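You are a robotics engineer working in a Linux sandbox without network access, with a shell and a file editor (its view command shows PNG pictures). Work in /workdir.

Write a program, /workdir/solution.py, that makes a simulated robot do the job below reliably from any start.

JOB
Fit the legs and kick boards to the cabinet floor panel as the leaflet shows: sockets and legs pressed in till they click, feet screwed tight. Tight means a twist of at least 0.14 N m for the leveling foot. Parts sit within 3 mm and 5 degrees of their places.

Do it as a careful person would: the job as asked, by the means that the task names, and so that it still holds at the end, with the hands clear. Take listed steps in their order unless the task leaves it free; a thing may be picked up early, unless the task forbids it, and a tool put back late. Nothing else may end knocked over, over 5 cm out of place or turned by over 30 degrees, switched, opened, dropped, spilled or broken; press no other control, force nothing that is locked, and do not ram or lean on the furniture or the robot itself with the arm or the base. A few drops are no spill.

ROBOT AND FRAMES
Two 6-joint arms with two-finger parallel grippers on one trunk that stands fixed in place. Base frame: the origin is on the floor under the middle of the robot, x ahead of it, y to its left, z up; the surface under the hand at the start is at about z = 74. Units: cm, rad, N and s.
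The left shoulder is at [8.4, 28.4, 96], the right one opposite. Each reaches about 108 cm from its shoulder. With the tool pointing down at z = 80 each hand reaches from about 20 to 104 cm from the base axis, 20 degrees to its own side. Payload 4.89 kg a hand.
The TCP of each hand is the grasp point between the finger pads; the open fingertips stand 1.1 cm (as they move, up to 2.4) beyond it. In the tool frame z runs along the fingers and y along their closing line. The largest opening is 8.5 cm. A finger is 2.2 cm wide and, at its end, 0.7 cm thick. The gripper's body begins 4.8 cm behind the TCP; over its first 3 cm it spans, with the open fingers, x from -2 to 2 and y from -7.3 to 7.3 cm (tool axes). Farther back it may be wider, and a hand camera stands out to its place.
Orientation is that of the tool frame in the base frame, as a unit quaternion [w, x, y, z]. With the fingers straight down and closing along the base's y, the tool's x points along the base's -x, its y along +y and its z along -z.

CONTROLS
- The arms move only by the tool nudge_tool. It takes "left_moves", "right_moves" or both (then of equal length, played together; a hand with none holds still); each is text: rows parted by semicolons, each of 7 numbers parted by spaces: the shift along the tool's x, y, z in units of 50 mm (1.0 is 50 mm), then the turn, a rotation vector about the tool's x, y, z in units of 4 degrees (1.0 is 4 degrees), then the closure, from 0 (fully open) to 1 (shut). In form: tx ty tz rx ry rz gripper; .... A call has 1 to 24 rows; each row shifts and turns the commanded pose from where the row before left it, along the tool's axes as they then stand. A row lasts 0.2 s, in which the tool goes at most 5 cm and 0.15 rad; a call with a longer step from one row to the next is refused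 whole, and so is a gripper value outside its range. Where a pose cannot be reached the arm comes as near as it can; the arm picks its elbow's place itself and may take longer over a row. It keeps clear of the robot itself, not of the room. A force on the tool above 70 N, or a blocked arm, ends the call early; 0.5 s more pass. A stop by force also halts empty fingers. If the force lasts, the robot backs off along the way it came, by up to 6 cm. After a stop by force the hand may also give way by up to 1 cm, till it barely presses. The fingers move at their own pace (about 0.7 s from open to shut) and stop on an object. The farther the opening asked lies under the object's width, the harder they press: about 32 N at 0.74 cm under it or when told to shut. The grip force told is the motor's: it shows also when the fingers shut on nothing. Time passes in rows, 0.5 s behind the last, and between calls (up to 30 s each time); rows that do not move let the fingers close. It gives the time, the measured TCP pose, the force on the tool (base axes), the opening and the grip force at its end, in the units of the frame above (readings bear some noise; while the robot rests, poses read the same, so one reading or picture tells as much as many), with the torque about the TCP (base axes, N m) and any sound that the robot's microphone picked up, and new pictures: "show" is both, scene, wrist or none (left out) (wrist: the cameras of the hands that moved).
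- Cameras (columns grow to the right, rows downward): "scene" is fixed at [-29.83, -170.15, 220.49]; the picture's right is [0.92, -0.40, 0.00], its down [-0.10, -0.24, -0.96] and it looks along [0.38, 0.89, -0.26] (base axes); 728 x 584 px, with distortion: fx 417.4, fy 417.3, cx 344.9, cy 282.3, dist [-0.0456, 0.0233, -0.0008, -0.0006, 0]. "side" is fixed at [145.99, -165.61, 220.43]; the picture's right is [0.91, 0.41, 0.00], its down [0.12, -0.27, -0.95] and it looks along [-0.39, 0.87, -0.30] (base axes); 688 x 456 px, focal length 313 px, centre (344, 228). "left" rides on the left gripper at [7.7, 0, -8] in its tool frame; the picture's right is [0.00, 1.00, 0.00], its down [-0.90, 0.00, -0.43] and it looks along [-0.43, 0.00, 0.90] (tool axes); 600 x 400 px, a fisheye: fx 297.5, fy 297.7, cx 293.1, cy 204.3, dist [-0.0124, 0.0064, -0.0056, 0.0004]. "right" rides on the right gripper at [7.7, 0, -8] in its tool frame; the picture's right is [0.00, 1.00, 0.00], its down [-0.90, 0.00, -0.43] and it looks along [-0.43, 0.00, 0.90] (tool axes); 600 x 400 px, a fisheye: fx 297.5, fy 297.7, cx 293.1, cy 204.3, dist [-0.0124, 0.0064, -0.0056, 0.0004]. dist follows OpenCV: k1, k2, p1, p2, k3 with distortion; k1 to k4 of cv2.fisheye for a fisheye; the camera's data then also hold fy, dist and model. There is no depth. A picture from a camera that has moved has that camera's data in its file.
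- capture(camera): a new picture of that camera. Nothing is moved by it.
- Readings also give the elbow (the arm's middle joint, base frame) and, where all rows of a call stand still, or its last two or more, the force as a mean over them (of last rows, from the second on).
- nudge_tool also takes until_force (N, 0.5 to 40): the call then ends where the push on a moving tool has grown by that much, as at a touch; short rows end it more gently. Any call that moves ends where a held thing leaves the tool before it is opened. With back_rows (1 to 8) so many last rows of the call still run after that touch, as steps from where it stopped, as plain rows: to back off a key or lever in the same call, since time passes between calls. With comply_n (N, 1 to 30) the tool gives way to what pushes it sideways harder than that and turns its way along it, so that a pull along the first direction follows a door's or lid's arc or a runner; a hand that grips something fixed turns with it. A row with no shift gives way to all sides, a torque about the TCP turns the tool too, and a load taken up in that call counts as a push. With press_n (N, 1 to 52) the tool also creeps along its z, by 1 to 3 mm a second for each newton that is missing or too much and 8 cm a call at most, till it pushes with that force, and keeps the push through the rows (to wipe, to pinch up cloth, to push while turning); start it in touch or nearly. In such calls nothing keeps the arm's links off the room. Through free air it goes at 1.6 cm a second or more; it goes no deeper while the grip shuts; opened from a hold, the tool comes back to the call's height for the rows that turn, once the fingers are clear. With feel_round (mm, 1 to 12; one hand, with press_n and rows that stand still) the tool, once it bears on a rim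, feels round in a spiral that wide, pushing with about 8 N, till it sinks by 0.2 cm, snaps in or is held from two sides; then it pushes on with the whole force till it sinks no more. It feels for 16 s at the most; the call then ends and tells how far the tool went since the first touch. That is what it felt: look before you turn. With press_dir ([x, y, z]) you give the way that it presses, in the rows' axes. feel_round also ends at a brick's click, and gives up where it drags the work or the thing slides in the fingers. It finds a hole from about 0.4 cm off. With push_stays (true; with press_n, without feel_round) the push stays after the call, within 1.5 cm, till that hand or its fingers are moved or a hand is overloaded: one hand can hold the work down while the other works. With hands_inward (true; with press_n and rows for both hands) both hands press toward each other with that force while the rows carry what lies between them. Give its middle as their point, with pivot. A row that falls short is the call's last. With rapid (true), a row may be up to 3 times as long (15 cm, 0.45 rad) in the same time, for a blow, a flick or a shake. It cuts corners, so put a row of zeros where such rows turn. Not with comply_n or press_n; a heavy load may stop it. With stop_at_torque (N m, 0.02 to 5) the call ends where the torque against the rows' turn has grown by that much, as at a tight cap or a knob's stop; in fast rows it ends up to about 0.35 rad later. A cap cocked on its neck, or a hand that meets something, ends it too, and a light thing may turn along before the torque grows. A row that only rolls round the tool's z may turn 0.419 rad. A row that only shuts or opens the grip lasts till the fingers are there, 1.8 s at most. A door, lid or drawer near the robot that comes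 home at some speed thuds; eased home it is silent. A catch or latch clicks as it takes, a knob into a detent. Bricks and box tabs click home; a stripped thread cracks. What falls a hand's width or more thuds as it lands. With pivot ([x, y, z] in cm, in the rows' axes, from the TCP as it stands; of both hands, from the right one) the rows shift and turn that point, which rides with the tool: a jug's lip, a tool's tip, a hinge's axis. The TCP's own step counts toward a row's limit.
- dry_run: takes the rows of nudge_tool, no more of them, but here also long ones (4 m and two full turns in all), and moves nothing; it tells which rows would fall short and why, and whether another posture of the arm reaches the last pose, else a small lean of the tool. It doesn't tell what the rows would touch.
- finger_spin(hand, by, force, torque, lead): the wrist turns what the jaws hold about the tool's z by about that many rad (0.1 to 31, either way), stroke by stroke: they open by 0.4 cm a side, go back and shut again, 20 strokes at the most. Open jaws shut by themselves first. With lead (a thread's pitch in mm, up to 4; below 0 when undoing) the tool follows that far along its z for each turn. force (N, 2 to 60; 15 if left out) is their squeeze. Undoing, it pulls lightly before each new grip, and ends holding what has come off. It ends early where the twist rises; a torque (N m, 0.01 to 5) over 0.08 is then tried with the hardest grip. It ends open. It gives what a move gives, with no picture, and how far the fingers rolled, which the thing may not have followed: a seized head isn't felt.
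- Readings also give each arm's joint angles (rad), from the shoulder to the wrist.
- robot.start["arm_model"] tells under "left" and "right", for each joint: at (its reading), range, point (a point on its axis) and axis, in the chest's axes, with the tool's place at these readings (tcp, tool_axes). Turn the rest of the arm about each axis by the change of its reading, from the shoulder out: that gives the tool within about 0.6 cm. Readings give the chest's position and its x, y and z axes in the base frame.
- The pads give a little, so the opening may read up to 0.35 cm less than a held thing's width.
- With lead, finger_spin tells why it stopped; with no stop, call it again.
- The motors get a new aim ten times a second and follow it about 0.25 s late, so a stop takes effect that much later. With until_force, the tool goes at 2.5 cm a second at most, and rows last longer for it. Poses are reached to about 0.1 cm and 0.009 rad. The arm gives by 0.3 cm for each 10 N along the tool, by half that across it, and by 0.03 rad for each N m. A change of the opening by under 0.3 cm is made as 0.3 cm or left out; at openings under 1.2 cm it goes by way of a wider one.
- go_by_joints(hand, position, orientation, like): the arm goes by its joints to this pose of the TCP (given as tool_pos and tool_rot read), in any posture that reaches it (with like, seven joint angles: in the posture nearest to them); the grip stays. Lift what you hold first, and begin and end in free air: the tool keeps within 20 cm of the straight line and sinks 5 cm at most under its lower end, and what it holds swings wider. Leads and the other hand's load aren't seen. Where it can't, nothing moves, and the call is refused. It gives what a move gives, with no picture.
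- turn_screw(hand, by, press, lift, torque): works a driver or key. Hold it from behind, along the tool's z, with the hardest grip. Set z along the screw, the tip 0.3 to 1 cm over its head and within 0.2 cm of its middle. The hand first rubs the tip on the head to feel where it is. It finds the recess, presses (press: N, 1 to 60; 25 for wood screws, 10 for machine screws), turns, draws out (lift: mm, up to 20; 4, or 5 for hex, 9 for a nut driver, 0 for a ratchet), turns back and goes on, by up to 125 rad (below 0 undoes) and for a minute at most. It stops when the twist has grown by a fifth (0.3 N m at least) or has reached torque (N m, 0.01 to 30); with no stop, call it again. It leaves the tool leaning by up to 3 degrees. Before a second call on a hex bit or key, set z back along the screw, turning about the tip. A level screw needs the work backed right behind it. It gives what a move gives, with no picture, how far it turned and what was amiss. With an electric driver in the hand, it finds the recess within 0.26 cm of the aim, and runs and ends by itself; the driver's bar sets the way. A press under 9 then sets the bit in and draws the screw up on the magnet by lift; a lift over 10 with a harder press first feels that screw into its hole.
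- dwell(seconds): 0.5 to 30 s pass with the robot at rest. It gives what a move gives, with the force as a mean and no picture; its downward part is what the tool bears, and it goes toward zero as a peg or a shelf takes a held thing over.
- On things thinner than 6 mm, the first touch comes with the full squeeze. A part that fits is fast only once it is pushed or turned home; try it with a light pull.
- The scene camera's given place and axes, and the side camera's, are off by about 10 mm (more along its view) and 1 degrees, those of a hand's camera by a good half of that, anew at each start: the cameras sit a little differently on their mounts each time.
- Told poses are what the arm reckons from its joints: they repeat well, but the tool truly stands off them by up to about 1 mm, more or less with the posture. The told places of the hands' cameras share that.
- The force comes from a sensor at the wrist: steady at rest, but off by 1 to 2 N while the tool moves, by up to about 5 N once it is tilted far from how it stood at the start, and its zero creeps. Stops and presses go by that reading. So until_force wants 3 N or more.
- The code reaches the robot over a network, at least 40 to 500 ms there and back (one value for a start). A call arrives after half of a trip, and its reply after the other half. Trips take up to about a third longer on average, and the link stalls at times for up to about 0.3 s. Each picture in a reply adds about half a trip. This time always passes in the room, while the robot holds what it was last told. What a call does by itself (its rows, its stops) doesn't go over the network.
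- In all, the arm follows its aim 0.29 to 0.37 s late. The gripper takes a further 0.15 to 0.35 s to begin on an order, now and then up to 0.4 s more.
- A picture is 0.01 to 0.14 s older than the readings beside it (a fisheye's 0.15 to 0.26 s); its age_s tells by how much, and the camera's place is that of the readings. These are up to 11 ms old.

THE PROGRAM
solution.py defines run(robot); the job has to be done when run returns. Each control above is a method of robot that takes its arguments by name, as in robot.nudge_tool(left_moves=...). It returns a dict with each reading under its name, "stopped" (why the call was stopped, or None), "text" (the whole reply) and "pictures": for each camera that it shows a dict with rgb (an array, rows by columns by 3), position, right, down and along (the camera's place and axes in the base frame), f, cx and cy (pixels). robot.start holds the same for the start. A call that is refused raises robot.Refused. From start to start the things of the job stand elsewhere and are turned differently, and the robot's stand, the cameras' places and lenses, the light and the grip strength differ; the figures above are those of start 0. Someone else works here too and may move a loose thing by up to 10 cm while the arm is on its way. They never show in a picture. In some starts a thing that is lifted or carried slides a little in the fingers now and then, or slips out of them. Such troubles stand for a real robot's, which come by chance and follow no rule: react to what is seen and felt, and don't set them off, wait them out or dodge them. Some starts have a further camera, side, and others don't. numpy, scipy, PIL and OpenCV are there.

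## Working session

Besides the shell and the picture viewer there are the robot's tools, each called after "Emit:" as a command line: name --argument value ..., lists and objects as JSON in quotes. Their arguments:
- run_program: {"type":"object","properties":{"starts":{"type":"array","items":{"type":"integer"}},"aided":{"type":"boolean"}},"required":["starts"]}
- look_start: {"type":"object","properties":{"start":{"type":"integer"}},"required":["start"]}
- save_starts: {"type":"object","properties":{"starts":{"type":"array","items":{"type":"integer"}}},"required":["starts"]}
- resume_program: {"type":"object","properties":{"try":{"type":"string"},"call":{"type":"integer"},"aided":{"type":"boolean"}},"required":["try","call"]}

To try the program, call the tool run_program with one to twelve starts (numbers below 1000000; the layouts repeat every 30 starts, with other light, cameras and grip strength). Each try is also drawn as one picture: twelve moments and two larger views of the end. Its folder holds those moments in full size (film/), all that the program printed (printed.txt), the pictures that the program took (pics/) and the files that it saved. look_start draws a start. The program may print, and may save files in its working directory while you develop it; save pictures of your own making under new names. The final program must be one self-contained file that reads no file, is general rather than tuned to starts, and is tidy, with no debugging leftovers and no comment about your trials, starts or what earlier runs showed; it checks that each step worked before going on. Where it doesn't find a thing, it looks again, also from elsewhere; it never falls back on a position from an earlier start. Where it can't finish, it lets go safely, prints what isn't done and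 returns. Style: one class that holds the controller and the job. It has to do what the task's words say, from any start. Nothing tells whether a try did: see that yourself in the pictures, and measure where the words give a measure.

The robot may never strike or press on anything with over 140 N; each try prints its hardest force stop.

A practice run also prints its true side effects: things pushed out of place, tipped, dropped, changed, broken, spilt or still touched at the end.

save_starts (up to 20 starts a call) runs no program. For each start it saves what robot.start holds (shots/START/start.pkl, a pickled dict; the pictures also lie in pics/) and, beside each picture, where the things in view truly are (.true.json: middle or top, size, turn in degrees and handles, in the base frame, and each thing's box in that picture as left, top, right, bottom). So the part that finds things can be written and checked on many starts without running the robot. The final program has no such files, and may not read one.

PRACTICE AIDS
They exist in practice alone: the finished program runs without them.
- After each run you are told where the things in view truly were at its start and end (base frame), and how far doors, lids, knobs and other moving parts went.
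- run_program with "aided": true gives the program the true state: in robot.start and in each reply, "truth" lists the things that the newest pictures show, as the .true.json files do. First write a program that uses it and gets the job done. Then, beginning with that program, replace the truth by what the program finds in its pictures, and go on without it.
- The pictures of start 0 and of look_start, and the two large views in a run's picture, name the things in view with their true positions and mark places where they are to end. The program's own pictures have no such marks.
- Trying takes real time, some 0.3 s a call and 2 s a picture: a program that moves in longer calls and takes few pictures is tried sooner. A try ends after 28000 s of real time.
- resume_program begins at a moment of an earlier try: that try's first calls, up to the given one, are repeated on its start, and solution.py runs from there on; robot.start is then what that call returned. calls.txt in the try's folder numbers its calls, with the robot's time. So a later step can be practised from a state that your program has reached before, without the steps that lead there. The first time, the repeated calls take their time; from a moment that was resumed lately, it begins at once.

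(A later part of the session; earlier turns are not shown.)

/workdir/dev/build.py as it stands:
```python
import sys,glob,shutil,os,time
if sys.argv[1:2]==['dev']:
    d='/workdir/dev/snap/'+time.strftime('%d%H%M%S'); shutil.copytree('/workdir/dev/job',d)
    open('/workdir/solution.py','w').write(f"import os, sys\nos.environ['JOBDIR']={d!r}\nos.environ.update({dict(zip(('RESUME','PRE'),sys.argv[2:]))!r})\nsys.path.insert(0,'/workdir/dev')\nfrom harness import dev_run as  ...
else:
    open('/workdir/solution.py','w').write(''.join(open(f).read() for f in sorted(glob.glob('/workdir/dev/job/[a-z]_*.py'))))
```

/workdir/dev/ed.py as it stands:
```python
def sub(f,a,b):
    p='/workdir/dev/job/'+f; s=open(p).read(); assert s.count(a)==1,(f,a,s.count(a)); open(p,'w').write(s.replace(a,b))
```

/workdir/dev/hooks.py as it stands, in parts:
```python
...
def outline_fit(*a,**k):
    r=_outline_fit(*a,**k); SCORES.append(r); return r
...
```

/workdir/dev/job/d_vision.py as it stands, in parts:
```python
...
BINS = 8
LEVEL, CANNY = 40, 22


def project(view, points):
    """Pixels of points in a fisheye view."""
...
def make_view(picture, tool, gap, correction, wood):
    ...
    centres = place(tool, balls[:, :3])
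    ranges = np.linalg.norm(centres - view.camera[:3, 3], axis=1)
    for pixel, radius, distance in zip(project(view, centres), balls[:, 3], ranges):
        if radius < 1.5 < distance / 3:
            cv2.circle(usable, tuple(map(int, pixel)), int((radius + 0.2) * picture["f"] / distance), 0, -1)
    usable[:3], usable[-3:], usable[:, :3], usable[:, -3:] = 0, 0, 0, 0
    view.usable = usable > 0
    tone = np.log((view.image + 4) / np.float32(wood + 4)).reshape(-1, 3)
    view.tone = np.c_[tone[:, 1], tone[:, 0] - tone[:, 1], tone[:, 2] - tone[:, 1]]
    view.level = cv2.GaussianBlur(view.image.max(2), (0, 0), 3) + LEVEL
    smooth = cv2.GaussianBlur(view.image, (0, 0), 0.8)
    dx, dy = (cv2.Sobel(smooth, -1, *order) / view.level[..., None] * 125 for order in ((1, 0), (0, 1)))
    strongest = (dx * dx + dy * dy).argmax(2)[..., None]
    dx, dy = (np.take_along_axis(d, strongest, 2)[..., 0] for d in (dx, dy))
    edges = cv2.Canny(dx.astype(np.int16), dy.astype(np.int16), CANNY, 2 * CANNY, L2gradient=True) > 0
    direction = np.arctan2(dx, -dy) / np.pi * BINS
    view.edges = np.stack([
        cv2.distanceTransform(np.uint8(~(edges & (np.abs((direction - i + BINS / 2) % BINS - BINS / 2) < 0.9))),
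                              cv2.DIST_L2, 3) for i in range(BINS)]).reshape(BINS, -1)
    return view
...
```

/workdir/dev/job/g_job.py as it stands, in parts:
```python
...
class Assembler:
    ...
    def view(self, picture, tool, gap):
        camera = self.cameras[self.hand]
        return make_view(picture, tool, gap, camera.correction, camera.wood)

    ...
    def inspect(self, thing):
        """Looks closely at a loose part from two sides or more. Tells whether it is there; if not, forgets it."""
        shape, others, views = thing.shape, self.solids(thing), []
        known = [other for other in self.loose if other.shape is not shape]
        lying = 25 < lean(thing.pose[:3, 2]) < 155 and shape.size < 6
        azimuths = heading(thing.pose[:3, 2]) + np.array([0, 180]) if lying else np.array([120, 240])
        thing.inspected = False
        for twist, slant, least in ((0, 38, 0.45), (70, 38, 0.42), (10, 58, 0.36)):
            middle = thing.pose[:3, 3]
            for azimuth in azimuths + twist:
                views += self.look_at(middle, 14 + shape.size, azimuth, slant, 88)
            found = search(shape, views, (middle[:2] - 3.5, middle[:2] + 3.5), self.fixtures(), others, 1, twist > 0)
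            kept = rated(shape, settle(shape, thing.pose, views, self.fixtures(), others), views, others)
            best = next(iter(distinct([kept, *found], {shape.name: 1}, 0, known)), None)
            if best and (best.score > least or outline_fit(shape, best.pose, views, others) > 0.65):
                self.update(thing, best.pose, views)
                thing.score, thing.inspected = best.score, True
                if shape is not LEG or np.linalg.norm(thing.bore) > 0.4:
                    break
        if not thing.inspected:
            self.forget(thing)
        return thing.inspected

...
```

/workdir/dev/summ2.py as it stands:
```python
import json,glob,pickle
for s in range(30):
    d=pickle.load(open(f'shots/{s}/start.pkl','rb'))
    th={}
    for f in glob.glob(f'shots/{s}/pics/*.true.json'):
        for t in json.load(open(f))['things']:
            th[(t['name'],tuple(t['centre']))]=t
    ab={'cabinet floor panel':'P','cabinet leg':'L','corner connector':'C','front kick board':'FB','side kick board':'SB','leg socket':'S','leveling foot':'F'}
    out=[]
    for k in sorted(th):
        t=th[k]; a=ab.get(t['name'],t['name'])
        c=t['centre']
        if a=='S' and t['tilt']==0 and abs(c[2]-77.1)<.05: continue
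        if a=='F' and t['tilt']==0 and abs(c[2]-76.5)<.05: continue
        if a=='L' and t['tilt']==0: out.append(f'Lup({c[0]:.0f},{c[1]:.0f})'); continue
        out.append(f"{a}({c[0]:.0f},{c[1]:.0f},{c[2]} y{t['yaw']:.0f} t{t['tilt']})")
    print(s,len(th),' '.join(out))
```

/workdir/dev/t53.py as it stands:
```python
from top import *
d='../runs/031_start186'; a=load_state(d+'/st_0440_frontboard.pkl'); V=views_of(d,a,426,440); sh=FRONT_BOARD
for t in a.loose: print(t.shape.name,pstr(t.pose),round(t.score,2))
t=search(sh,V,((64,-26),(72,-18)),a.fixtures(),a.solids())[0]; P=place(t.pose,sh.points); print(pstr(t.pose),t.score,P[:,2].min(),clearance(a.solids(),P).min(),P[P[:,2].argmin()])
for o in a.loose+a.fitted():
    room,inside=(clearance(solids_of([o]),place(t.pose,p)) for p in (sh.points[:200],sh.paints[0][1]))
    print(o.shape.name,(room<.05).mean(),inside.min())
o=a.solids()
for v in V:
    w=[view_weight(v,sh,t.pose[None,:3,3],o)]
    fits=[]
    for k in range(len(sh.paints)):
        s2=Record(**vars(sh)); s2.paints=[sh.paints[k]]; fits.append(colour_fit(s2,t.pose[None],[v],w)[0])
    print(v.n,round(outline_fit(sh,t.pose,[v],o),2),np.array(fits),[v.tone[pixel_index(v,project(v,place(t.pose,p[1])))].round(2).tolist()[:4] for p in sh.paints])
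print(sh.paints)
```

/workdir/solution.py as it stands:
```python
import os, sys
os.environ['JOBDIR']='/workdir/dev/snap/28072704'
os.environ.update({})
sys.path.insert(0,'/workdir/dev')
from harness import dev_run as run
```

```bash
cd /workdir/dev; python3 - <<'E'
from ed import sub
sub('d_vision.py','''    view.tone = np.c_[tone[:, 1], tone[:, 0] - tone[:, 1], tone[:, 2] - tone[:, 1]]
''','''    view.tone = np.c_[tone[:, 1], tone[:, 0] - tone[:, 1], tone[:, 2] - tone[:, 1]]
    glare = (view.image[..., :2] > 248).all(2).ravel()
    view.tone[glare, 1] = np.minimum(view.tone[glare, 1], WASHED_OUT)
''')
sub('d_vision.py','''LEVEL, CANNY = 40, 22
''','''LEVEL, CANNY = 40, 22
# In glare, wood and green look alike: such pixels are given a hue between the two.
WASHED_OUT = -0.055
''')
sub('g_job.py','''            if best and (best.score > least or outline_fit(shape, best.pose, views, others) > 0.65):''','''            if best and (best.score > least or outline_fit(shape, best.pose, views, others) > least + 0.17):''')
E
python3 t53.py | grep -v -E '^(foot|leg|socket|conn|side)' | cut -c1-60; cat t52.py; cat bench.sh; cat t50.py
```

```text
[ 67.91 -22.27  76.24] tilt 95.4 az -113.6 0.462572949382462
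428 0.6 [0.43] [[[-0.18000000715255737, -0.05999999865889549
430 0.55 [0.37] [[[0.0, -0.05999999865889549, 0.050000000745
432 0.49 [0.51] [[[-0.25, -0.07999999821186066, -0.119999997
434 0.53 [0.35] [[[-0.0, -0.05999999865889549, 0.10000000149
437 0.6 [0.45] [[[-0.0, -0.05999999865889549, 0.100000001490
440 0.49 [0.48] [[[-0.009999999776482582, -0.070000000298023
[([((-1.9, -0.35, -0.55), (0.3, -0.09, 0.3)), ((-1.9, -0.1, 
       [  0.,   0.,   3.],
       [-10.,   0.,   0.],
       [-10.,   0.,   3.],
       [ 10.,   0.,   0.],
       [ 10.,   0.,   3.]]))]
# regression of the first survey against the truth.  usage: t52.py glob part n
from top import *
import io,contextlib,harness
KEY={'front board':'front','side board':'side','connector':'connector','leg':'cabinet leg','socket':'socket','foot':'foot'}
OFF={'front board':[0,2.62,0],'side board':[0,2.62,0],'connector':[.6,.6,0]}
for d in sorted(glob.glob(sys.argv[1]))[int(sys.argv[2])::int(sys.argv[3])]:
    r=Replay(d); a=Assembler(r); t0=time.process_time(); T={}
    try:
        a.find_panel()
        for hand in ('right','left'):
            a.use(hand); a.survey(a.calibrate_camera(),0)
    except BaseException as e: print(d,'EXC',repr(e)); continue
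    TT=[t for i,(n,k,x) in zip(range(r.n+1),records(d)) for t in x.get('truth') or []]
    out=[]
    for t in a.loose:
        c=place(t.pose,np.array([OFF.get(t.shape.name,[0,0,0.])]))[0]
        x=min((x for x in TT if KEY[t.shape.name] in x['name']),key=lambda x:np.linalg.norm(c-x['centre'])); e=np.linalg.norm(c-x['centre'])
        if e>.45 or t.score<.5: out.append(f"{t.shape.name} {t.score:.2f} d {e:.1f} tilt {lean(t.pose[:3,2]):.0f}/{x['tilt']}")
    print(d[8:],len(a.loose),' '.join(f'{n}:{t.score:.2f}' for n,t in a.fixed.items()),out,f'{time.process_time()-t0:.0f}s',flush=True)
(python3 t50.py "$1" 0 2 > /tmp/b0.txt & python3 t50.py "$1" 1 2 > /tmp/b1.txt; wait); cat /tmp/b0.txt /tmp/b1.txt | sort
# benchmark: finding dropped parts in the first look-again views.  usage: t50.py 'name-filter' part n
from top import *
KEY={'front board':'front','side board':'side','connector':'connector','leg':'cabinet leg','socket':'socket','foot':'foot'}
OFF={'front board':[0,2.62,0],'side board':[0,2.62,0],'connector':[.6,.6,0]}
def events():
    for d in sorted(glob.glob('../runs/02[4-9]_*')+glob.glob('../runs/03*_*')):
        if not os.path.exists(d+'/log.txt'): continue
        L=open(d+'/log.txt').read().split('\n'); name=None
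        for i,l in enumerate(L):
            m=re.search('TROUBLE (?:the (.*) is not in the fingers|no (.*) is found|the (.*) is not where)',l)
            if m:
                name=[g for g in m.groups() if g][0]
                j=next((k for k in range(i,len(L)) if '=====' in L[k]),None); k=next((k for k in range(i,len(L)) if ' survey ' in L[k]),None)
                if j and k and k>j and not any('=====' in x for x in L[j+1:k]): yield d,name,int(L[j][1:5]),int(L[k][1:5])
ev=[e for e in events() if re.search(sys.argv[1],e[1]) and 'start185' not in e[0]]
if os.environ.get('ONLY'): ev=[e for e in ev if re.search(os.environ['ONLY'],f'{e[0]} {e[2]}')]
part,n=map(int,sys.argv[2:4]) if len(sys.argv)>2 else (0,1)
for d,name,lo,hi in ev[part::n]:
    shape=SHAPES[name]; a=load_state(glob.glob(f'{d}/st_{lo:04d}*.pkl')[-1]); a.robot=Record(n=0)
    T={}
    for i,(nm,kw,r) in enumerate(records(d)):
        if lo<i<=hi:
            for t in r.get('truth') or []:
                if KEY[name] in t['name']: T[t['name'],tuple(np.round(np.array(t['centre'])/2))]=t
        if i>hi: break
    V=views_of(d,a,lo,hi); V=[v for v in V]
    a.loose=[t for t in a.loose if supplier(t.shape)!=a.hand or agreement(t.shape,t.pose,V,a.solids(t))>max(.3,.8*t.score)]
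    if shape.size>6 or shape is CONNECTOR: a.loose=[t for t in a.loose if t.shape is not shape]
    cen=lambda t:place(t.pose,np.array([OFF.get(name,[0,0,0.])]))[0]
    K=[cen(t) for t in a.loose+a.fitted() if t.shape is shape]
    T=[t for t in T.values() if all(np.linalg.norm(k-t['centre'])>1.5 for k in K)]
    t0=time.process_time()
    f=distinct(search(shape,V,a.supply_area(a.hand,True),a.fixtures(),a.solids(),max(1,a.missing(shape))),{name:3},.15,a.loose+a.fitted())
    s=' | '.join(f"{t.score:.2f} d {min([np.linalg.norm(cen(t)-x['centre']) for x in T],default=99):.1f} tilt {lean(t.pose[:3,2]):.0f} o {outline_fit(shape,t.pose,V,a.solids()):.2f} a {agreement(shape,t.pose,V,a.solids()):.2f}" for t in f[:2])
    print(d[8:],lo,name,[(x['centre'],x['tilt']) for x in T][:2],'->',s,f'({time.process_time()-t0:.0f}s)',flush=True)
```

```bash
cd /workdir/dev; python3 - <<'E'
from ed import sub
sub('g_job.py','''others) > least + 0.17):''','''others) > 0.65):''')
E
grep -H ' cal right' ../runs/0{24,27,28,29,30,31}_*/log.txt | python3 -c "
import sys,re
L=[]
for l in sys.stdin:
    w=re.findall(r'\[([^\]]*)\]',l)[3].split(); L.append((float(w[1]),l.split('/')[2],w))
for x in sorted(L)[::-1][:14]: print(x)
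print(len(L),sorted(L)[0])"; python3 summ2.py 2>/dev/null | grep -iE 'side' | head -5
```

```text
(254.32, '031_start186', ['254.59', '254.32', '230.4'])
(235.91, '027_start122', ['254.19', '235.91', '182.87'])
(235.48, '024_start87', ['253.81', '235.48', '181.65'])
(230.82, '029_start167', ['250.92', '230.82', '185.98'])
(225.94, '029_start169', ['244.62', '225.94', '186.86'])
(224.3, '028_start151', ['240.12', '224.3', '181.53'])
(223.43, '024_start101', ['237.89', '223.43', '169.34'])
(223.07, '028_start149', ['254.21', '223.07', '169.31'])
(221.27, '024_start95', ['250.79', '221.27', '158.7'])
(220.54, '027_start124', ['239.92', '220.54', '175.76'])
(216.68, '027_start139', ['253.35', '216.68', '150.23'])
(214.95, '027_start136', ['229.94', '214.95', '167.61'])
(213.34, '024_start99', ['223.88', '213.34', '154.21'])
(212.96, '024_start118', ['250.68', '212.96', '146.99'])
58 (151.88, '027_start128', ['159.57', '151.88', '109.12'])
```

```bash
cd /workdir/dev; (python3 t52.py '../runs/031_start186' 0 1; python3 t52.py '../runs/029_start167' 0 1) & (python3 t52.py '../runs/027_start122' 0 1; python3 t52.py '../runs/024_start87' 0 1); wait; grep -E 'survey|     ' ../runs/031_start186/log.txt | head -20
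```

```text
027_start122 15 panel:0.75 rack:0.46 leaflet:0.84 tray:0.73 [] 77s
031_start186 15 panel:0.45 rack:0.46 leaflet:0.56 tray:0.78 ['leg 0.45 d 0.1 tilt 0/0'] 78s
029_start167 15 panel:0.43 rack:0.45 leaflet:0.77 tray:0.78 ['foot 0.49 d 0.1 tilt 0/0'] 72s
024_start87 15 panel:0.41 rack:0.47 leaflet:0.82 tray:0.77 [] 73s
[   3    4.6     5] panel [78.29 -3.36 74.9 ] tilt 0.0 az 0.6 0.46 | truth d [0.29 0.24 0.  ] yaw -90.0 tilt 0
[   9   18.0     6] cal right 3 [-0.34 -0.46 -0.33] [-0.3   0.07  0.09] [254.59 254.32 230.4 ] [77.96 -3.64 74.9 ] tilt 0.0 az 0.5
[  19   35.7    51] survey right panel:0.46 rack:0.46 leaflet:0.58
[  19   35.7    51]       side board [ 77.37 -45.85  79.32] tilt 0.2 az 0.1 0.62 
[  19   35.7    51]       front board [ 77.07 -37.06  79.28] tilt 0.1 az 0.0 0.53 
[  19   35.7    51]       leg [ 65.37 -22.33  76.81] tilt 90.0 az 14.2 0.73 bore 0.12
[  19   35.7    51]       leg [ 82.51 -25.93  76.81] tilt 90.0 az -105.6 0.69 bore 0.66
[  19   35.7    51]       leg [ 59.06 -27.98  76.14] tilt 74.9 az 3.3 0.67 bore 0.52
[  19   35.7    51]       connector [ 95.15 -29.58  74.95] tilt 90.0 az 72.0 0.56 
[  19   35.7    51]       leg [ 77.57 -25.36  79.46] tilt 0.1 az -124.1 0.45 bore 3.00
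[  36  100.2    85] survey left panel:0.46 rack:0.46 leaflet:0.58 tray:0.79
[  36  100.2    85]       foot [76.2  35.79 76.53] tilt 0.1 az 68.6 0.71 
[  36  100.2    85]       foot [76.96 27.32 76.53] tilt 0.0 az 34.8 0.7 
[  36  100.2    85]       foot [86.92 28.21 76.53] tilt 0.0 az 38.4 0.7 
[  36  100.2    85]       socket [67.74 17.93 77.14] tilt 0.1 az -92.2 0.68 
[  36  100.2    85]       socket [87.65 19.73 77.15] tilt 0.1 az -91.8 0.67 
[  36  100.2    85]       socket [77.71 18.83 77.15] tilt 0.1 az -84.7 0.67 
[  36  100.2    85]       socket [60.56 27.2  76.02] tilt 31.1 az -174.7 0.63 
[  36  100.2    85]       foot [66.25 34.89 76.52] tilt 0.0 az 81.1 0.61 
[  77  228.2    90] plan right socket [60.56 27.2  76.02] tilt 31.1 az -174.7 cost 0.7 final True open 6.1 lean 11->20 cam [-10.31   0.     6.91] tcp [-0.34  0.    2.03] goal [ 69.62 -13.27  76.55] (0.1s)
```

```bash
cd /workdir/dev; for s in 183 188 196; do echo "== $s"; tail -8 ../runs/031_start$s/printed.txt | cut -c1-300; grep -E 'INJ|TROUBLE|plan |LOST|row STOP|sound' ../runs/031_start$s/log.txt | grep -A40 -m1 'front board' | cut -c1-210; done
```

```text
== 183
Trouble: the front board is not in the fingers.
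Trouble: no front board is found.
Trouble: no front board is found.
Trouble: no front board is found.
Trouble: no front board is found.
Trouble: no front board is found.
Trouble: no front board is found.
Not done: front board, side board, connector, foot, foot, foot, foot
[ 197  537.8   100] plan right front board [ 82.1  -42.09  79.29] tilt 0.2 az -0.1 cost 0.4 final True open 3.2 lean 0->0 cam [-8.36 -0.   11.39] tcp [-0.66  0.    3.39] goal [71.1  -5.95 79.92] (0.0s)
[ 207  559.1   101] INJECTED drop front board [ 75.69 -27.9   98.7 ] 0.0
[ 207  559.1   101] TROUBLE the front board is not in the fingers
[ 223  594.3   120] plan right front board [ 79.99 -37.12  79.29] tilt 0.2 az -12.6 cost 0.3 final True open 3.2 lean 0->0 cam [-8.37 -0.   11.39] tcp [-0.67  0.    3.39] goal [71.15 -5.94 79.9 ] (0.0s)
[ 233  631.7   120] INJECTED drop front board [66.86 -5.05 93.54] 0.0
[ 233  631.7   120] TROUBLE the front board is not in the fingers
[ 303  835.5   179] TROUBLE no front board is found
[ 373 1044.3   233] TROUBLE no front board is found
[ 441 1242.5   292] TROUBLE no front board is found
[ 511 1454.3   349] TROUBLE no front board is found
[ 581 1665.7   407] TROUBLE no front board is found
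[ 649 1860.9   464] TROUBLE no front board is found
== 188
Traceback (most recent call last):
  File "<string>", line 139, in dev_run
  File "g_job.py", line 859, in do_job
  File "<string>", line 124, in work
  File "g_job.py", line 853, in work
  File "<string>", line 120, in fit
KeyboardInterrupt: far enough

[ 220  548.4   112] plan right front board [ 77.08 -46.93  79.29] tilt 0.1 az -0.0 cost 0.3 final True open 3.2 lean 0->0 cam [-8.37  0.   11.39] tcp [-0.67  0.    3.39] goal [ 67.9  -12.08  80.03] (0.0s)
[ 230  566.7   112] INJECTED drop front board [ 69.88 -29.35  94.74] 0.0
[ 230  566.7   112] TROUBLE the front board is not in the fingers
[ 246  599.3   131] plan right front board [ 73.93 -38.61  79.28] tilt 0.2 az -21.0 cost 0.3 final True open 3.2 lean 0->0 cam [-8.36 -0.   11.39] tcp [-0.66 -0.    3.39] goal [ 67.87 -12.08  79.96] (0.0s)
[ 258  635.5   132] INJECTED drop front board [ 67.81 -11.35  91.06] 0.0
[ 258  635.5   132] TROUBLE the front board is not in the fingers
[ 275  669.9   153] plan right front board [ 59.98 -12.21  74.61] tilt 90.0 az -179.3 cost 8.2 final False open 6.1 lean 40->50 cam [-8.16  5.74 10.98] tcp [-8.16  4.56 -0.06] goal [ 77.21 -35.73  79.26] (0.2s)
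[ 279  696.8   158] plan right front board [ 60.01 -12.19  74.6 ] tilt 90.0 az -179.2 cost 8.2 final False open 6.1 lean 40->50 cam [-8.17  5.74 10.98] tcp [-8.17  4.56 -0.06] goal [ 77.21 -35.73  79.26] (0.2s)
[ 288  720.7   159]   sound heard: thud
[ 288  720.7   159]   LOST r p [ 82.03 -35.45  99.2 ] F [-1.2 -0.5 -1. ] T [ 0.08 -0.14 -0.12] gap 0.0 in row 17 (right hand): the held thing left the tool; the comm
[ 288  720.7   159] TROUBLE the front board is not in the fingers
[ 305  756.6   180] plan right front board [ 72.99 -30.62  76.28] tilt 86.8 az 118.8 cost 8.0 final False open 6.1 lean 47->40 cam [10.83 15.48  1.24] tcp [10.83  4.44  0.06] goal [ 77.22 -40.73  79.26] (0.2s)
[ 310  785.0   184] plan right front board [ 73.02 -30.61  76.25] tilt 87.3 az 118.7 cost 8.1 final False open 6.1 lean 47->40 cam [10.84 15.48  1.24] tcp [10.84  4.44  0.06] goal [ 77.22 -40.73  79.26] (0.3s)
[ 324  821.6   187]   row STOP err [0.42 0.27] r p [ 86.45 -33.46  79.45] F [ 0.5 -0.4  0.4] T [ 0.06 -0.09 -0.08] gap 4.08 in row 13 (right hand): force; 's line, as far along as the to
[ 326  825.4   187] plan right front board [ 77.22 -40.73  79.26] tilt 0.1 az 15.1 cost 0.4 final True open 3.2 lean 0->0 cam [-8.36 -0.   11.39] tcp [-0.66 -0.    3.39] goal [ 67.87 -12.06  79.93] (0.0s)
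[ 336  846.7   187] INJECTED drop front board [ 63.27 -11.67  98.64] 0.0
[ 336  846.7   187] TROUBLE the front board is not in the fingers
[ 353  880.8   205] plan left front board [ 62.17 -17.86  75.6 ] tilt 99.6 az -168.0 cost 9.2 final False open 6.1 lean 50->50 cam [-8.16 15.64 -0.82] tcp [-8.17  4.56 -0.06] goal [ 77.22 -40.73  79.26] (0.2s)
[ 358  906.9   209] plan left front board [ 62.18 -17.87  75.53] tilt 100.8 az -168.1 cost 9.6 final False open 6.1 lean 61->40 cam [-8.16  3.68 11.14] tcp [-8.16  4.44  0.06] goal [ 77.22 -40.73  79.26] (0.2s)
[ 371  939.2   209]   row STOP err [0.4  0.43] l p [ 68.15 -38.52  79.34] F [ 1.2 -1.8  2.5] T [ 0.29  0.4  -0.1 ] gap 4.08 in row 13 (left hand): force; 's line, as far along as the too
[ 373  943.3   209] plan right front board [ 77.22 -40.73  79.26] tilt 0.1 az 15.1 cost 0.3 final True open 3.2 lean 0->0 cam [-8.36 -0.   11.39] tcp [-0.66 -0.    3.39] goal [ 67.88 -12.06  79.95] (0.0s)
[ 383  965.3   210] plan right front board [ 80.86 -39.74  79.34] tilt 0.4 az 14.8 cost 0.3 final True open 3.2 lean 0->0 cam [-8.36 -0.   11.39] tcp [-0.67  0.    3.39] goal [ 67.88 -12.06  79.95] (0.0s)
[ 403 1007.1   212] plan right side board [ 85.32 -58.95  78.11] tilt 0.1 az -1.2 cost 0.3 final True open 3.2 lean 0->0 cam [-11.06  -0.    11.39] tcp [-3.36  0.    3.39] goal [ 82.32 -25.9   79.94] (0.0s)
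[ 411 1022.1   212] INJECTED drop side board [ 81.93 -58.98  84.98] 0.0
[ 411 1022.1   212] TROUBLE the side board is not in the fingers
[ 429 1058.4   232] plan right side board [ 85.21 -58.93  78.09] tilt 0.1 az -1.5 cost 0.2 final True open 3.2 lean 0->0 cam [-11.06  -0.    11.39] tcp [-3.36  0.    3.39] goal [ 82.29 -25.93  79.92] (0.0s)
[ 439 1091.6   233] INJECTED drop side board [ 79.11 -30.72  90.59] 0.0
[ 439 1091.6   233] TROUBLE the side board is not in the fingers
[ 455 1123.7   284] plan right side board [ 82.91 -37.98  78.65] tilt 42.8 az 90.9 cost 2.0 final True open 3.2 lean 43->0 cam [-11.06  -0.    11.39] tcp [-3.36  0.    3.39] goal [ 82.31 -25.91  79.93] (0.0s)
[ 459 1163.4   288] plan right side board [ 82.87 -38.02  78.66] tilt 42.9 az 90.9 cost 2.0 final True open 3.2 lean 43->0 cam [-11.06  -0.    11.39] tcp [-3.36  0.    3.39] goal [ 82.31 -25.91  79.93] (0.0s)
[ 480 1208.0   292] plan right connector [ 99.08 -36.45  74.94] tilt 90.0 az 172.8 cost 8.5 final False open 5.1 lean 30->60 cam [ 5.    0.6  13.92] tcp [1.92 0.6  3.25] goal [ 68.22 -40.74  79.27] (2.9s)
[ 485 1220.5   300] plan right connector [ 99.06 -36.52  74.95] tilt 90.0 az 172.8 cost 8.7 final False open 5.1 lean 30->60 cam [ 5.    0.6  13.92] tcp [1.92 0.6  3.25] goal [ 68.22 -40.74  79.27] (2.6s)
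[ 495 1251.3   301] INJECTED drop connector [ 78.49 -40.15  89.06] 0.0
[ 495 1251.3   301] TROUBLE the connector is not in the fingers
[ 511 1285.8   344] plan right connector [ 78.65 -38.86  76.16] tilt 90.0 az 173.9 cost 8.9 final True open 5.1 lean 50->40 cam [ 0.88  0.6  14.67] tcp [1.63 0.6  3.59] goal [ 68.69 -26.65  83.93] (0.5s)
[ 516 1326.0   353] plan right connector [ 78.62 -38.88  76.16] tilt 90.0 az 174.4 cost 8.2 final False open 5.1 lean 0->0 cam [10.1  0.6  5.1] tcp [ 2.1  0.6 -2.6] goal [ 68.21 -35.74  76.14] (2.5s)
[ 529 1360.0   354]   row STOP err [0.42 0.29] r p [ 70.89 -35.22  78.32] F [-0.5 -0.2  1.4] T [-0.01 -0.06  0.01] gap 3.04 in row 13 (right hand): force; 's line, as far along as the to
[ 531 1364.0   354] plan right connector [ 68.21 -35.74  76.14] tilt 89.9 az -179.9 cost 5.2 final True open 5.1 lean 40->50 cam [12.87  0.6  -2.68] tcp [ 1.79  0.6  -3.43] goal [ 68.69 -26.65  83.93] (0.1s)
[ 536 1373.7   360] plan right connector [ 68.22 -35.71  76.15] tilt 90.0 az 179.6 cost 5.4 final True open 5.1 lean 40->50 cam [12.87  0.6  -2.68] tcp [ 1.79  0.6  -3.43] goal [ 68.69 -26.65  83.93] (0.1s)
[ 546 1404.2   360] INJECTED drop connector [ 69.38 -29.31  94.15] 0.0
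[ 546 1404.2   360] TROUBLE the connector is not in the fingers
== 196
Traceback (most recent call last):
  File "<string>", line 139, in dev_run
  File "g_job.py", line 859, in do_job
  File "<string>", line 124, in work
  File "g_job.py", line 853, in work
  File "<string>", line 120, in fit
KeyboardInterrupt: far enough

[ 197  499.2   108] plan right front board [ 76.19 -42.44  79.3 ] tilt 0.2 az 4.4 cost 0.3 final True open 3.2 lean 0->0 cam [-8.36  0.   11.39] tcp [-0.66  0.    3.39] goal [66.54 -7.57 79.88] (0.0s)
[ 208  522.9   109] INJECTED drop front board [ 69.38 -26.15  94.83] 0.0
[ 208  522.9   109] TROUBLE the front board is not in the fingers
[ 224  557.9   131] plan right front board [ 73.14 -35.01  79.31] tilt 0.1 az -15.5 cost 0.3 final True open 3.2 lean 0->0 cam [-8.36 -0.   11.39] tcp [-0.66  0.    3.39] goal [66.47 -7.36 79.94] (0.0s)
[ 228  584.4   131]   row STOP err [0.68 0.23] r p [ 72.55 -34.99  83.35] F [-0.2 -0.5 -0.4] T [ 0.04 -0.02  0.  ] gap 3.19 in row 13 (right hand): force; 's line, as far along as the to
[ 228  584.4   132] TROUBLE the fingers met something beside the front board
[ 246  621.8   155] plan right front board [ 75.21 -37.03  79.12] tilt 29.4 az 81.2 cost 1.2 final True open 3.2 lean 29->0 cam [-8.37 -0.   11.39] tcp [-0.66  0.    3.39] goal [66.45 -7.38 79.94] (0.0s)
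[ 256  661.3   155] INJECTED drop front board [ 66.19 -16.23  94.05] 0.0
[ 256  661.3   155] TROUBLE the front board is not in the fingers
[ 272  697.0   181] plan right front board [ 66.84 -29.65  76.15] tilt 94.4 az -128.7 cost 9.0 final False open 6.1 lean 44->50 cam [10.84 15.64 -0.82] tcp [10.84  4.56 -0.06] goal [ 75.43 -31.25  79.26] (0.8s)
[ 276  728.5   186] plan right front board [ 66.85 -29.64  76.15] tilt 94.5 az -128.7 cost 9.0 final False open 6.1 lean 45->50 cam [10.83 15.64 -0.82] tcp [10.83  4.56 -0.06] goal [ 75.43 -31.25  79.26] (0.6s)
[ 291  772.7   188]   row STOP err [0.37 0.13] r p [ 63.95 -34.02  79.33] F [-2.5  1.9  1. ] T [-0.4  -0.06 -0.46] gap 4.08 in row 13 (right hand): force; 's line, as far along as the to
[ 293  776.9   188] plan right front board [ 75.43 -31.25  79.26] tilt 0.1 az 169.5 cost 0.4 final True open 3.2 lean 0->0 cam [11.04 -0.   11.39] tcp [ 3.34 -0.    3.39] goal [66.46 -7.38 79.94] (0.0s)
[ 303  800.8   188] INJECTED drop front board [ 61.96 -10.74  91.78] 0.0
[ 303  800.8   188] TROUBLE the front board is not in the fingers
[ 319  833.8   211] plan right front board [61.02 -7.7  78.13] tilt 0.1 az -93.1 cost 0.1 final True open 3.2 lean 0->0 cam [11.03 -0.   11.39] tcp [3.33 0.   3.39] goal [66.44 -7.37 79.93] (0.0s)
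[ 339  893.2   212] plan right side board [ 77.19 -51.18  79.33] tilt 0.2 az 4.4 cost 0.2 final True open 3.2 lean 0->0 cam [-11.06  -0.    11.39] tcp [-3.36  0.    3.39] goal [ 80.07 -22.02  79.89] (0.0s)
[ 349  911.8   213] INJECTED drop side board [ 75.17 -40.8   94.72] 0.0
[ 349  911.8   213] TROUBLE the side board is not in the fingers
[ 365  944.4   235] plan right side board [ 77.34 -45.74  79.33] tilt 0.2 az 2.7 cost 0.2 final True open 3.2 lean 0->0 cam [-11.06   0.    11.39] tcp [-3.36  0.    3.39] goal [ 80.06 -22.04  79.94] (0.0s)
[ 374  978.0   235] INJECTED drop side board [ 73.92 -45.92  94.72] 0.0
[ 374  978.0   235] TROUBLE the side board is not in the fingers
[ 390 1010.4   258] plan right side board [ 77.18 -45.6   79.32] tilt 0.3 az 2.8 cost 0.2 final True open 3.2 lean 0->0 cam [-11.06  -0.    11.39] tcp [-3.36 -0.    3.39] goal [ 80.06 -22.04  79.92] (0.0s)
[ 400 1047.2   259] INJECTED drop side board [ 76.66 -26.56  93.21] 0.0
[ 400 1047.2   259] TROUBLE the side board is not in the fingers
[ 416 1080.2   318] plan right side board [ 80.65 -33.74  75.78] tilt 90.0 az -93.0 cost 8.2 final False open 6.1 lean 40->50 cam [ 7.14  5.74 12.89] tcp [7.14 4.56 1.85] goal [ 75.83 -36.24  79.27] (0.2s)
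[ 420 1120.4   322] plan right side board [ 80.64 -33.75  75.81] tilt 90.0 az -93.1 cost 8.2 final False open 6.1 lean 40->50 cam [ 7.14  5.74 12.89] tcp [7.14 4.56 1.85] goal [ 75.83 -36.24  79.27] (0.2s)
[ 433 1151.6   323]   row STOP err [0.38 0.2 ] r p [ 81.04 -29.47  81.13] F [ 2.6  0.6 -0.2] T [-0.08  0.13 -0.32] gap 4.08 in row 13 (right hand): force; 's line, as far along as the to
[ 435 1155.9   323] plan right side board [ 75.83 -36.24  79.27] tilt 0.1 az 19.5 cost 0.2 final True open 3.2 lean 0->0 cam [-11.06  -0.    11.39] tcp [-3.36 -0.    3.39] goal [ 80.06 -22.04  79.9 ] (0.0s)
[ 456 1197.5   324] plan right connector [ 89.99 -28.19  76.79] tilt 106.6 az 89.4 cost 2.8 final True open 5.1 lean 33->40 cam [11.87  0.6  -4.77] tcp [ 0.83  0.6  -3.59] goal [ 66.43 -22.    83.93] (0.0s)
[ 461 1209.5   330] plan right connector [ 89.93 -27.93  76.15] tilt 90.2 az 89.5 cost 5.3 final True open 5.1 lean 50->40 cam [12.67  0.6  -4.77] tcp [ 1.63  0.6  -3.59] goal [ 66.43 -22.    83.93] (0.1s)
[ 471 1237.9   331] INJECTED drop connector [ 83.22 -29.27  93.84] 0.0
[ 471 1237.9   331] TROUBLE the connector is not in the fingers
[ 488 1274.7   375] plan right connector [ 86.52 -27.99  76.15] tilt 90.0 az 90.5 cost 5.2 final True open 5.1 lean 50->40 cam [12.67  0.6  -4.77] tcp [ 1.63  0.6  -3.59] goal [ 66.43 -22.03  83.93] (0.1s)
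[ 493 1317.6   381] plan right connector [ 86.5  -27.97  76.15] tilt 90.0 az 90.4 cost 5.3 final True open 5.1 lean 50->40 cam [12.67  0.6  -4.77] tcp [ 1.63  0.6  -3.59] goal [ 66.43 -22.03  83.93] (0.2s)
[ 503 1348.0   381] INJECTED drop connector [ 68.68 -25.33  94.25] 0.0
[ 503 1348.0   381] TROUBLE the connector is not in the fingers
[ 520 1385.5   428] plan right connector [ 66.99 -29.8   76.15] tilt 90.0 az -124.7 cost 8.6 final True open 5.1 lean 50->40 cam [ 0.88  0.6  14.67] tcp [1.63 0.6  3.59] goal [ 66.42 -22.01  83.96] (1.5s)
[ 525 1426.0   436] plan right connector [ 66.96 -29.84  76.17] tilt 90.0 az -124.9 cost 8.9 final True open 5.1 lean 50->40 cam [ 0.88  0.6  14.67] tcp [1.63 0.6  3.59] goal [ 66.42 -22.01  83.96] (1.7s)
[ 571 1527.8   440]   row STOP err [0.45 0.23] r p [ 65.89 -22.33  86.52] F [-1.1 -0.3  2.5] T [ 0.09 -0.13  0.  ] gap 0.0 in row 13 (right hand): force; 's line, as far along as the to
```

```bash
cd /workdir/dev; grep -HE 'plan .*board.*open 6' ../runs/0[12]*/log.txt ../runs/030*/log.txt | cut -c9-200; echo; sed -n '/^\[ 276/,/^\[ 293/p' ../runs/031_start196/log.txt | cut -c1-220;  sed -n '/^\[ 420/,/^\[ 435/p' ../runs/031_start196/log.txt | cut -c1-220; grep -c thud ../runs/031_start{188,196}/log.txt
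```

```text
015_start43/log.txt:[ 212  563.5    76] plan right side board [ 82.35 -60.3   74.6 ] tilt 90.0 az -90.9 cost 8.3 final False open 6.1 lean 50->40 cam [-9.86 15.48  3.15] tcp [-9.86  4.44  1.97
015_start43/log.txt:[ 216  573.7    79] plan right side board [ 82.34 -60.32  74.61] tilt 90.0 az -90.8 cost 8.2 final False open 6.1 lean 40->50 cam [-9.86  5.74 12.89] tcp [-9.86  4.56  1.85
016_start37/log.txt:[ 236  586.7   104] plan right side board [ 86.21 -52.83  79.28] tilt 0.2 az 161.6 cost 5.2 final False open 6.1 lean 10->10 cam [-9.86 -2.22 11.4 ] tcp [-9.86  3.97  2.18]
024_start103/log.txt:[ 230  636.5   116] plan right side board [ 82.19 -60.35  74.62] tilt 90.1 az -91.2 cost 8.3 final False open 6.1 lean 40->50 cam [-9.86 15.64  1.09] tcp [-9.86  4.56  1.8
024_start103/log.txt:[ 234  646.8   118] plan right side board [ 82.24 -60.29  74.59] tilt 90.0 az -91.2 cost 8.2 final False open 6.1 lean 50->40 cam [-9.86  3.68 13.05] tcp [-9.86  4.44  1.9
024_start87/log.txt:[ 581 1500.1   255] plan right front board [70.23 -8.39 76.04] tilt 104.5 az 179.7 cost 9.7 final False open 6.1 lean 55->50 cam [10.83  5.74 10.98] tcp [10.83  4.56 -0.06]
027_start127/log.txt:[ 243  628.8   111] plan right side board [ 86.19 -52.87  79.33] tilt 0.1 az 161.7 cost 5.2 final False open 6.1 lean 10->10 cam [-9.86 -2.22 11.4 ] tcp [-9.86  3.97  2.18
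028_start163/log.txt:[ 224  551.8    78] plan right side board [ 82.41 -60.31  74.59] tilt 90.0 az -90.9 cost 8.3 final False open 6.1 lean 50->40 cam [-9.86 15.48  3.15] tcp [-9.86  4.44  1.9
028_start163/log.txt:[ 228  561.5    80] plan right side board [ 82.39 -60.33  74.61] tilt 90.1 az -90.9 cost 8.2 final False open 6.1 lean 40->50 cam [-9.86  5.74 12.89] tcp [-9.86  4.56  1.8
029_start173/log.txt:[ 276  792.4   116] plan right front board [ 64.17 -22.77  75.87] tilt 94.1 az -143.4 cost 12.2 final False open 6.1 lean 64->30 cam [10.84  1.63 10.94] tcp [10.84  4.29  
030_start182/log.txt:[ 316  882.5   142] plan right front board [ 74.13 -43.68  80.53] tilt 41.9 az -96.5 cost 5.0 final False open 6.1 lean 22->20 cam [-8.16 -0.36 10.38] tcp [-8.16  4.14  0.
030_start182/log.txt:[ 320  897.1   145] plan right front board [ 74.09 -43.77  80.74] tilt 41.2 az -95.5 cost 5.0 final False open 6.1 lean 21->20 cam [-8.16 -0.36 10.38] tcp [-8.16  4.14  0.
030_start182/log.txt:[ 355 1002.6   183] plan right front board [ 74.83 -37.67  77.31] tilt 68.6 az -94.0 cost 6.5 final False open 6.1 lean 29->40 cam [-8.17  3.68 11.14] tcp [-8.17  4.44  0.
030_start182/log.txt:[ 444 1257.6   212] plan right side board [ 75.81 -35.75  79.28] tilt 0.0 az 176.0 cost 4.4 final False open 6.1 lean 0->0 cam [ 7.14 -3.9  10.2 ] tcp [7.14 3.8  2.2 ] goa
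030_start184/log.txt:[ 370 1017.3   218] plan right front board [ 59.5  -11.64  75.21] tilt 102.2 az -173.3 cost 10.4 final False open 6.1 lean 62->40 cam [-8.16  3.68 11.14] tcp [-8.16  4.44 
030_start184/log.txt:[ 397 1085.3   236] plan right front board [ 78.28 -50.87  79.29] tilt 0.0 az 179.9 cost 4.3 final False open 6.1 lean 0->0 cam [-8.17 -3.9   8.29] tcp [-8.17  3.8   0.29]

[ 276  728.5   185] inspect True front board [ 66.85 -29.64  76.15] tilt 94.5 az -128.7 0.69 bore 0.00 moved [0.02 0.14] | truth d [0.03 0.09 0.06] yaw -39.0 tilt 95
[ 276  728.5   186] plan right front board [ 66.85 -29.64  76.15] tilt 94.5 az -128.7 cost 9.0 final False open 6.1 lean 45->50 cam [10.83 15.64 -0.82] tcp [10.83  4.56 -0.06] goal [ 75.43 -31.25  79.26] (0.6s)
[ 283  747.7   186]   held d [-0.03 -0.05  0.05] [0.23 0.38 0.15] score [0.6  0.61 0.61] | truth d [-0.07 -0.02  0.01] yaw -39.0 tilt 95
[ 283  747.7   186] take [ 66.78 -29.68  76.15] tilt 94.2 az -128.7 moved [0.08 0.38] score [0.62 0.6  0.61 0.61] gap 4.08 30.9 F [-2.5  1.1  1.6] | truth d [-0.04 -0.03  0.06] yaw -39.0 tilt 95
[ 289  766.9   188]   held d [0.39 0.   0.36] [-0.55  3.79  0.81] score [0.37 0.55 0.54 0.46 0.29 0.3  0.24 0.24 0.23 0.25 0.26 0.43 0.33 0.2  0.16 0.16 0.12 0.22 0.26] | truth d [-0.02  0.18 -0.02] yaw 168.0 tilt 5
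[ 291  772.7   188]   row STOP err [0.37 0.13] r p [ 63.95 -34.02  79.33] F [-2.5  1.9  1. ] T [-0.4  -0.06 -0.46] gap 4.08 in row 13 (right hand): force; 's line, as far along as the to
[ 293  776.9   188] plan right front board [ 75.43 -31.25  79.26] tilt 0.1 az 169.5 cost 0.4 final True open 3.2 lean 0->0 cam [11.04 -0.   11.39] tcp [ 3.34 -0.    3.39] goal [66.46 -7.38 79.94] (0.0s)
[ 420 1120.4   322] inspect True side board [ 80.64 -33.75  75.81] tilt 90.0 az -93.1 0.7 bore 0.00 moved [0.02 0.13] | truth d [-0.06  0.05  0.03] yaw -3.0 tilt 90
[ 420 1120.4   322] plan right side board [ 80.64 -33.75  75.81] tilt 90.0 az -93.1 cost 8.2 final False open 6.1 lean 40->50 cam [ 7.14  5.74 12.89] tcp [7.14 4.56 1.85] goal [ 75.83 -36.24  79.27] (0.2s)
[ 426 1135.0   323]   held d [0.02 0.   0.07] [-0.27  0.22 -0.35] score [0.66 0.66 0.66] | truth d [0.01 0.04 0.07] yaw -3.0 tilt 90
[ 426 1135.0   323] take [ 80.61 -33.78  75.86] tilt 90.1 az -93.0 moved [0.07 0.16] score [0.71 0.66 0.66 0.66] gap 4.08 30.3 F [-3.   1.3  1.6] | truth d [0.02 0.01 0.08] yaw -3.0 tilt 90
[ 431 1146.7   323]   held d [ 0.01 -0.01 -0.01] [ 0.31 -0.43  0.41] score [0.66 0.66 0.66] | truth d [-0.07  0.09  0.04] yaw 19.0 tilt 1
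[ 433 1151.6   323]   row STOP err [0.38 0.2 ] r p [ 81.04 -29.47  81.13] F [ 2.6  0.6 -0.2] T [-0.08  0.13 -0.32] gap 4.08 in row 13 (right hand): force; 's line, as far along as the to
[ 435 1155.9   323] plan right side board [ 75.83 -36.24  79.27] tilt 0.1 az 19.5 cost 0.2 final True open 3.2 lean 0->0 cam [-11.06  -0.    11.39] tcp [-3.36 -0.    3.39] goal [ 80.06 -22.04  79.9 ] (0.0s)
../runs/031_start188/log.txt:1
../runs/031_start196/log.txt:0
```

```bash
cd /workdir; mv dev/DROPS dev/DROPS.off; python3 dev/build.py dev; cat solution.py; df -h /workdir | tail -1
```

```text
import os, sys
os.environ['JOBDIR']='/workdir/dev/snap/28081603'
os.environ.update({})
sys.path.insert(0,'/workdir/dev')
from harness import dev_run as run
/dev/vda        252G   14G   68G  17% /
```

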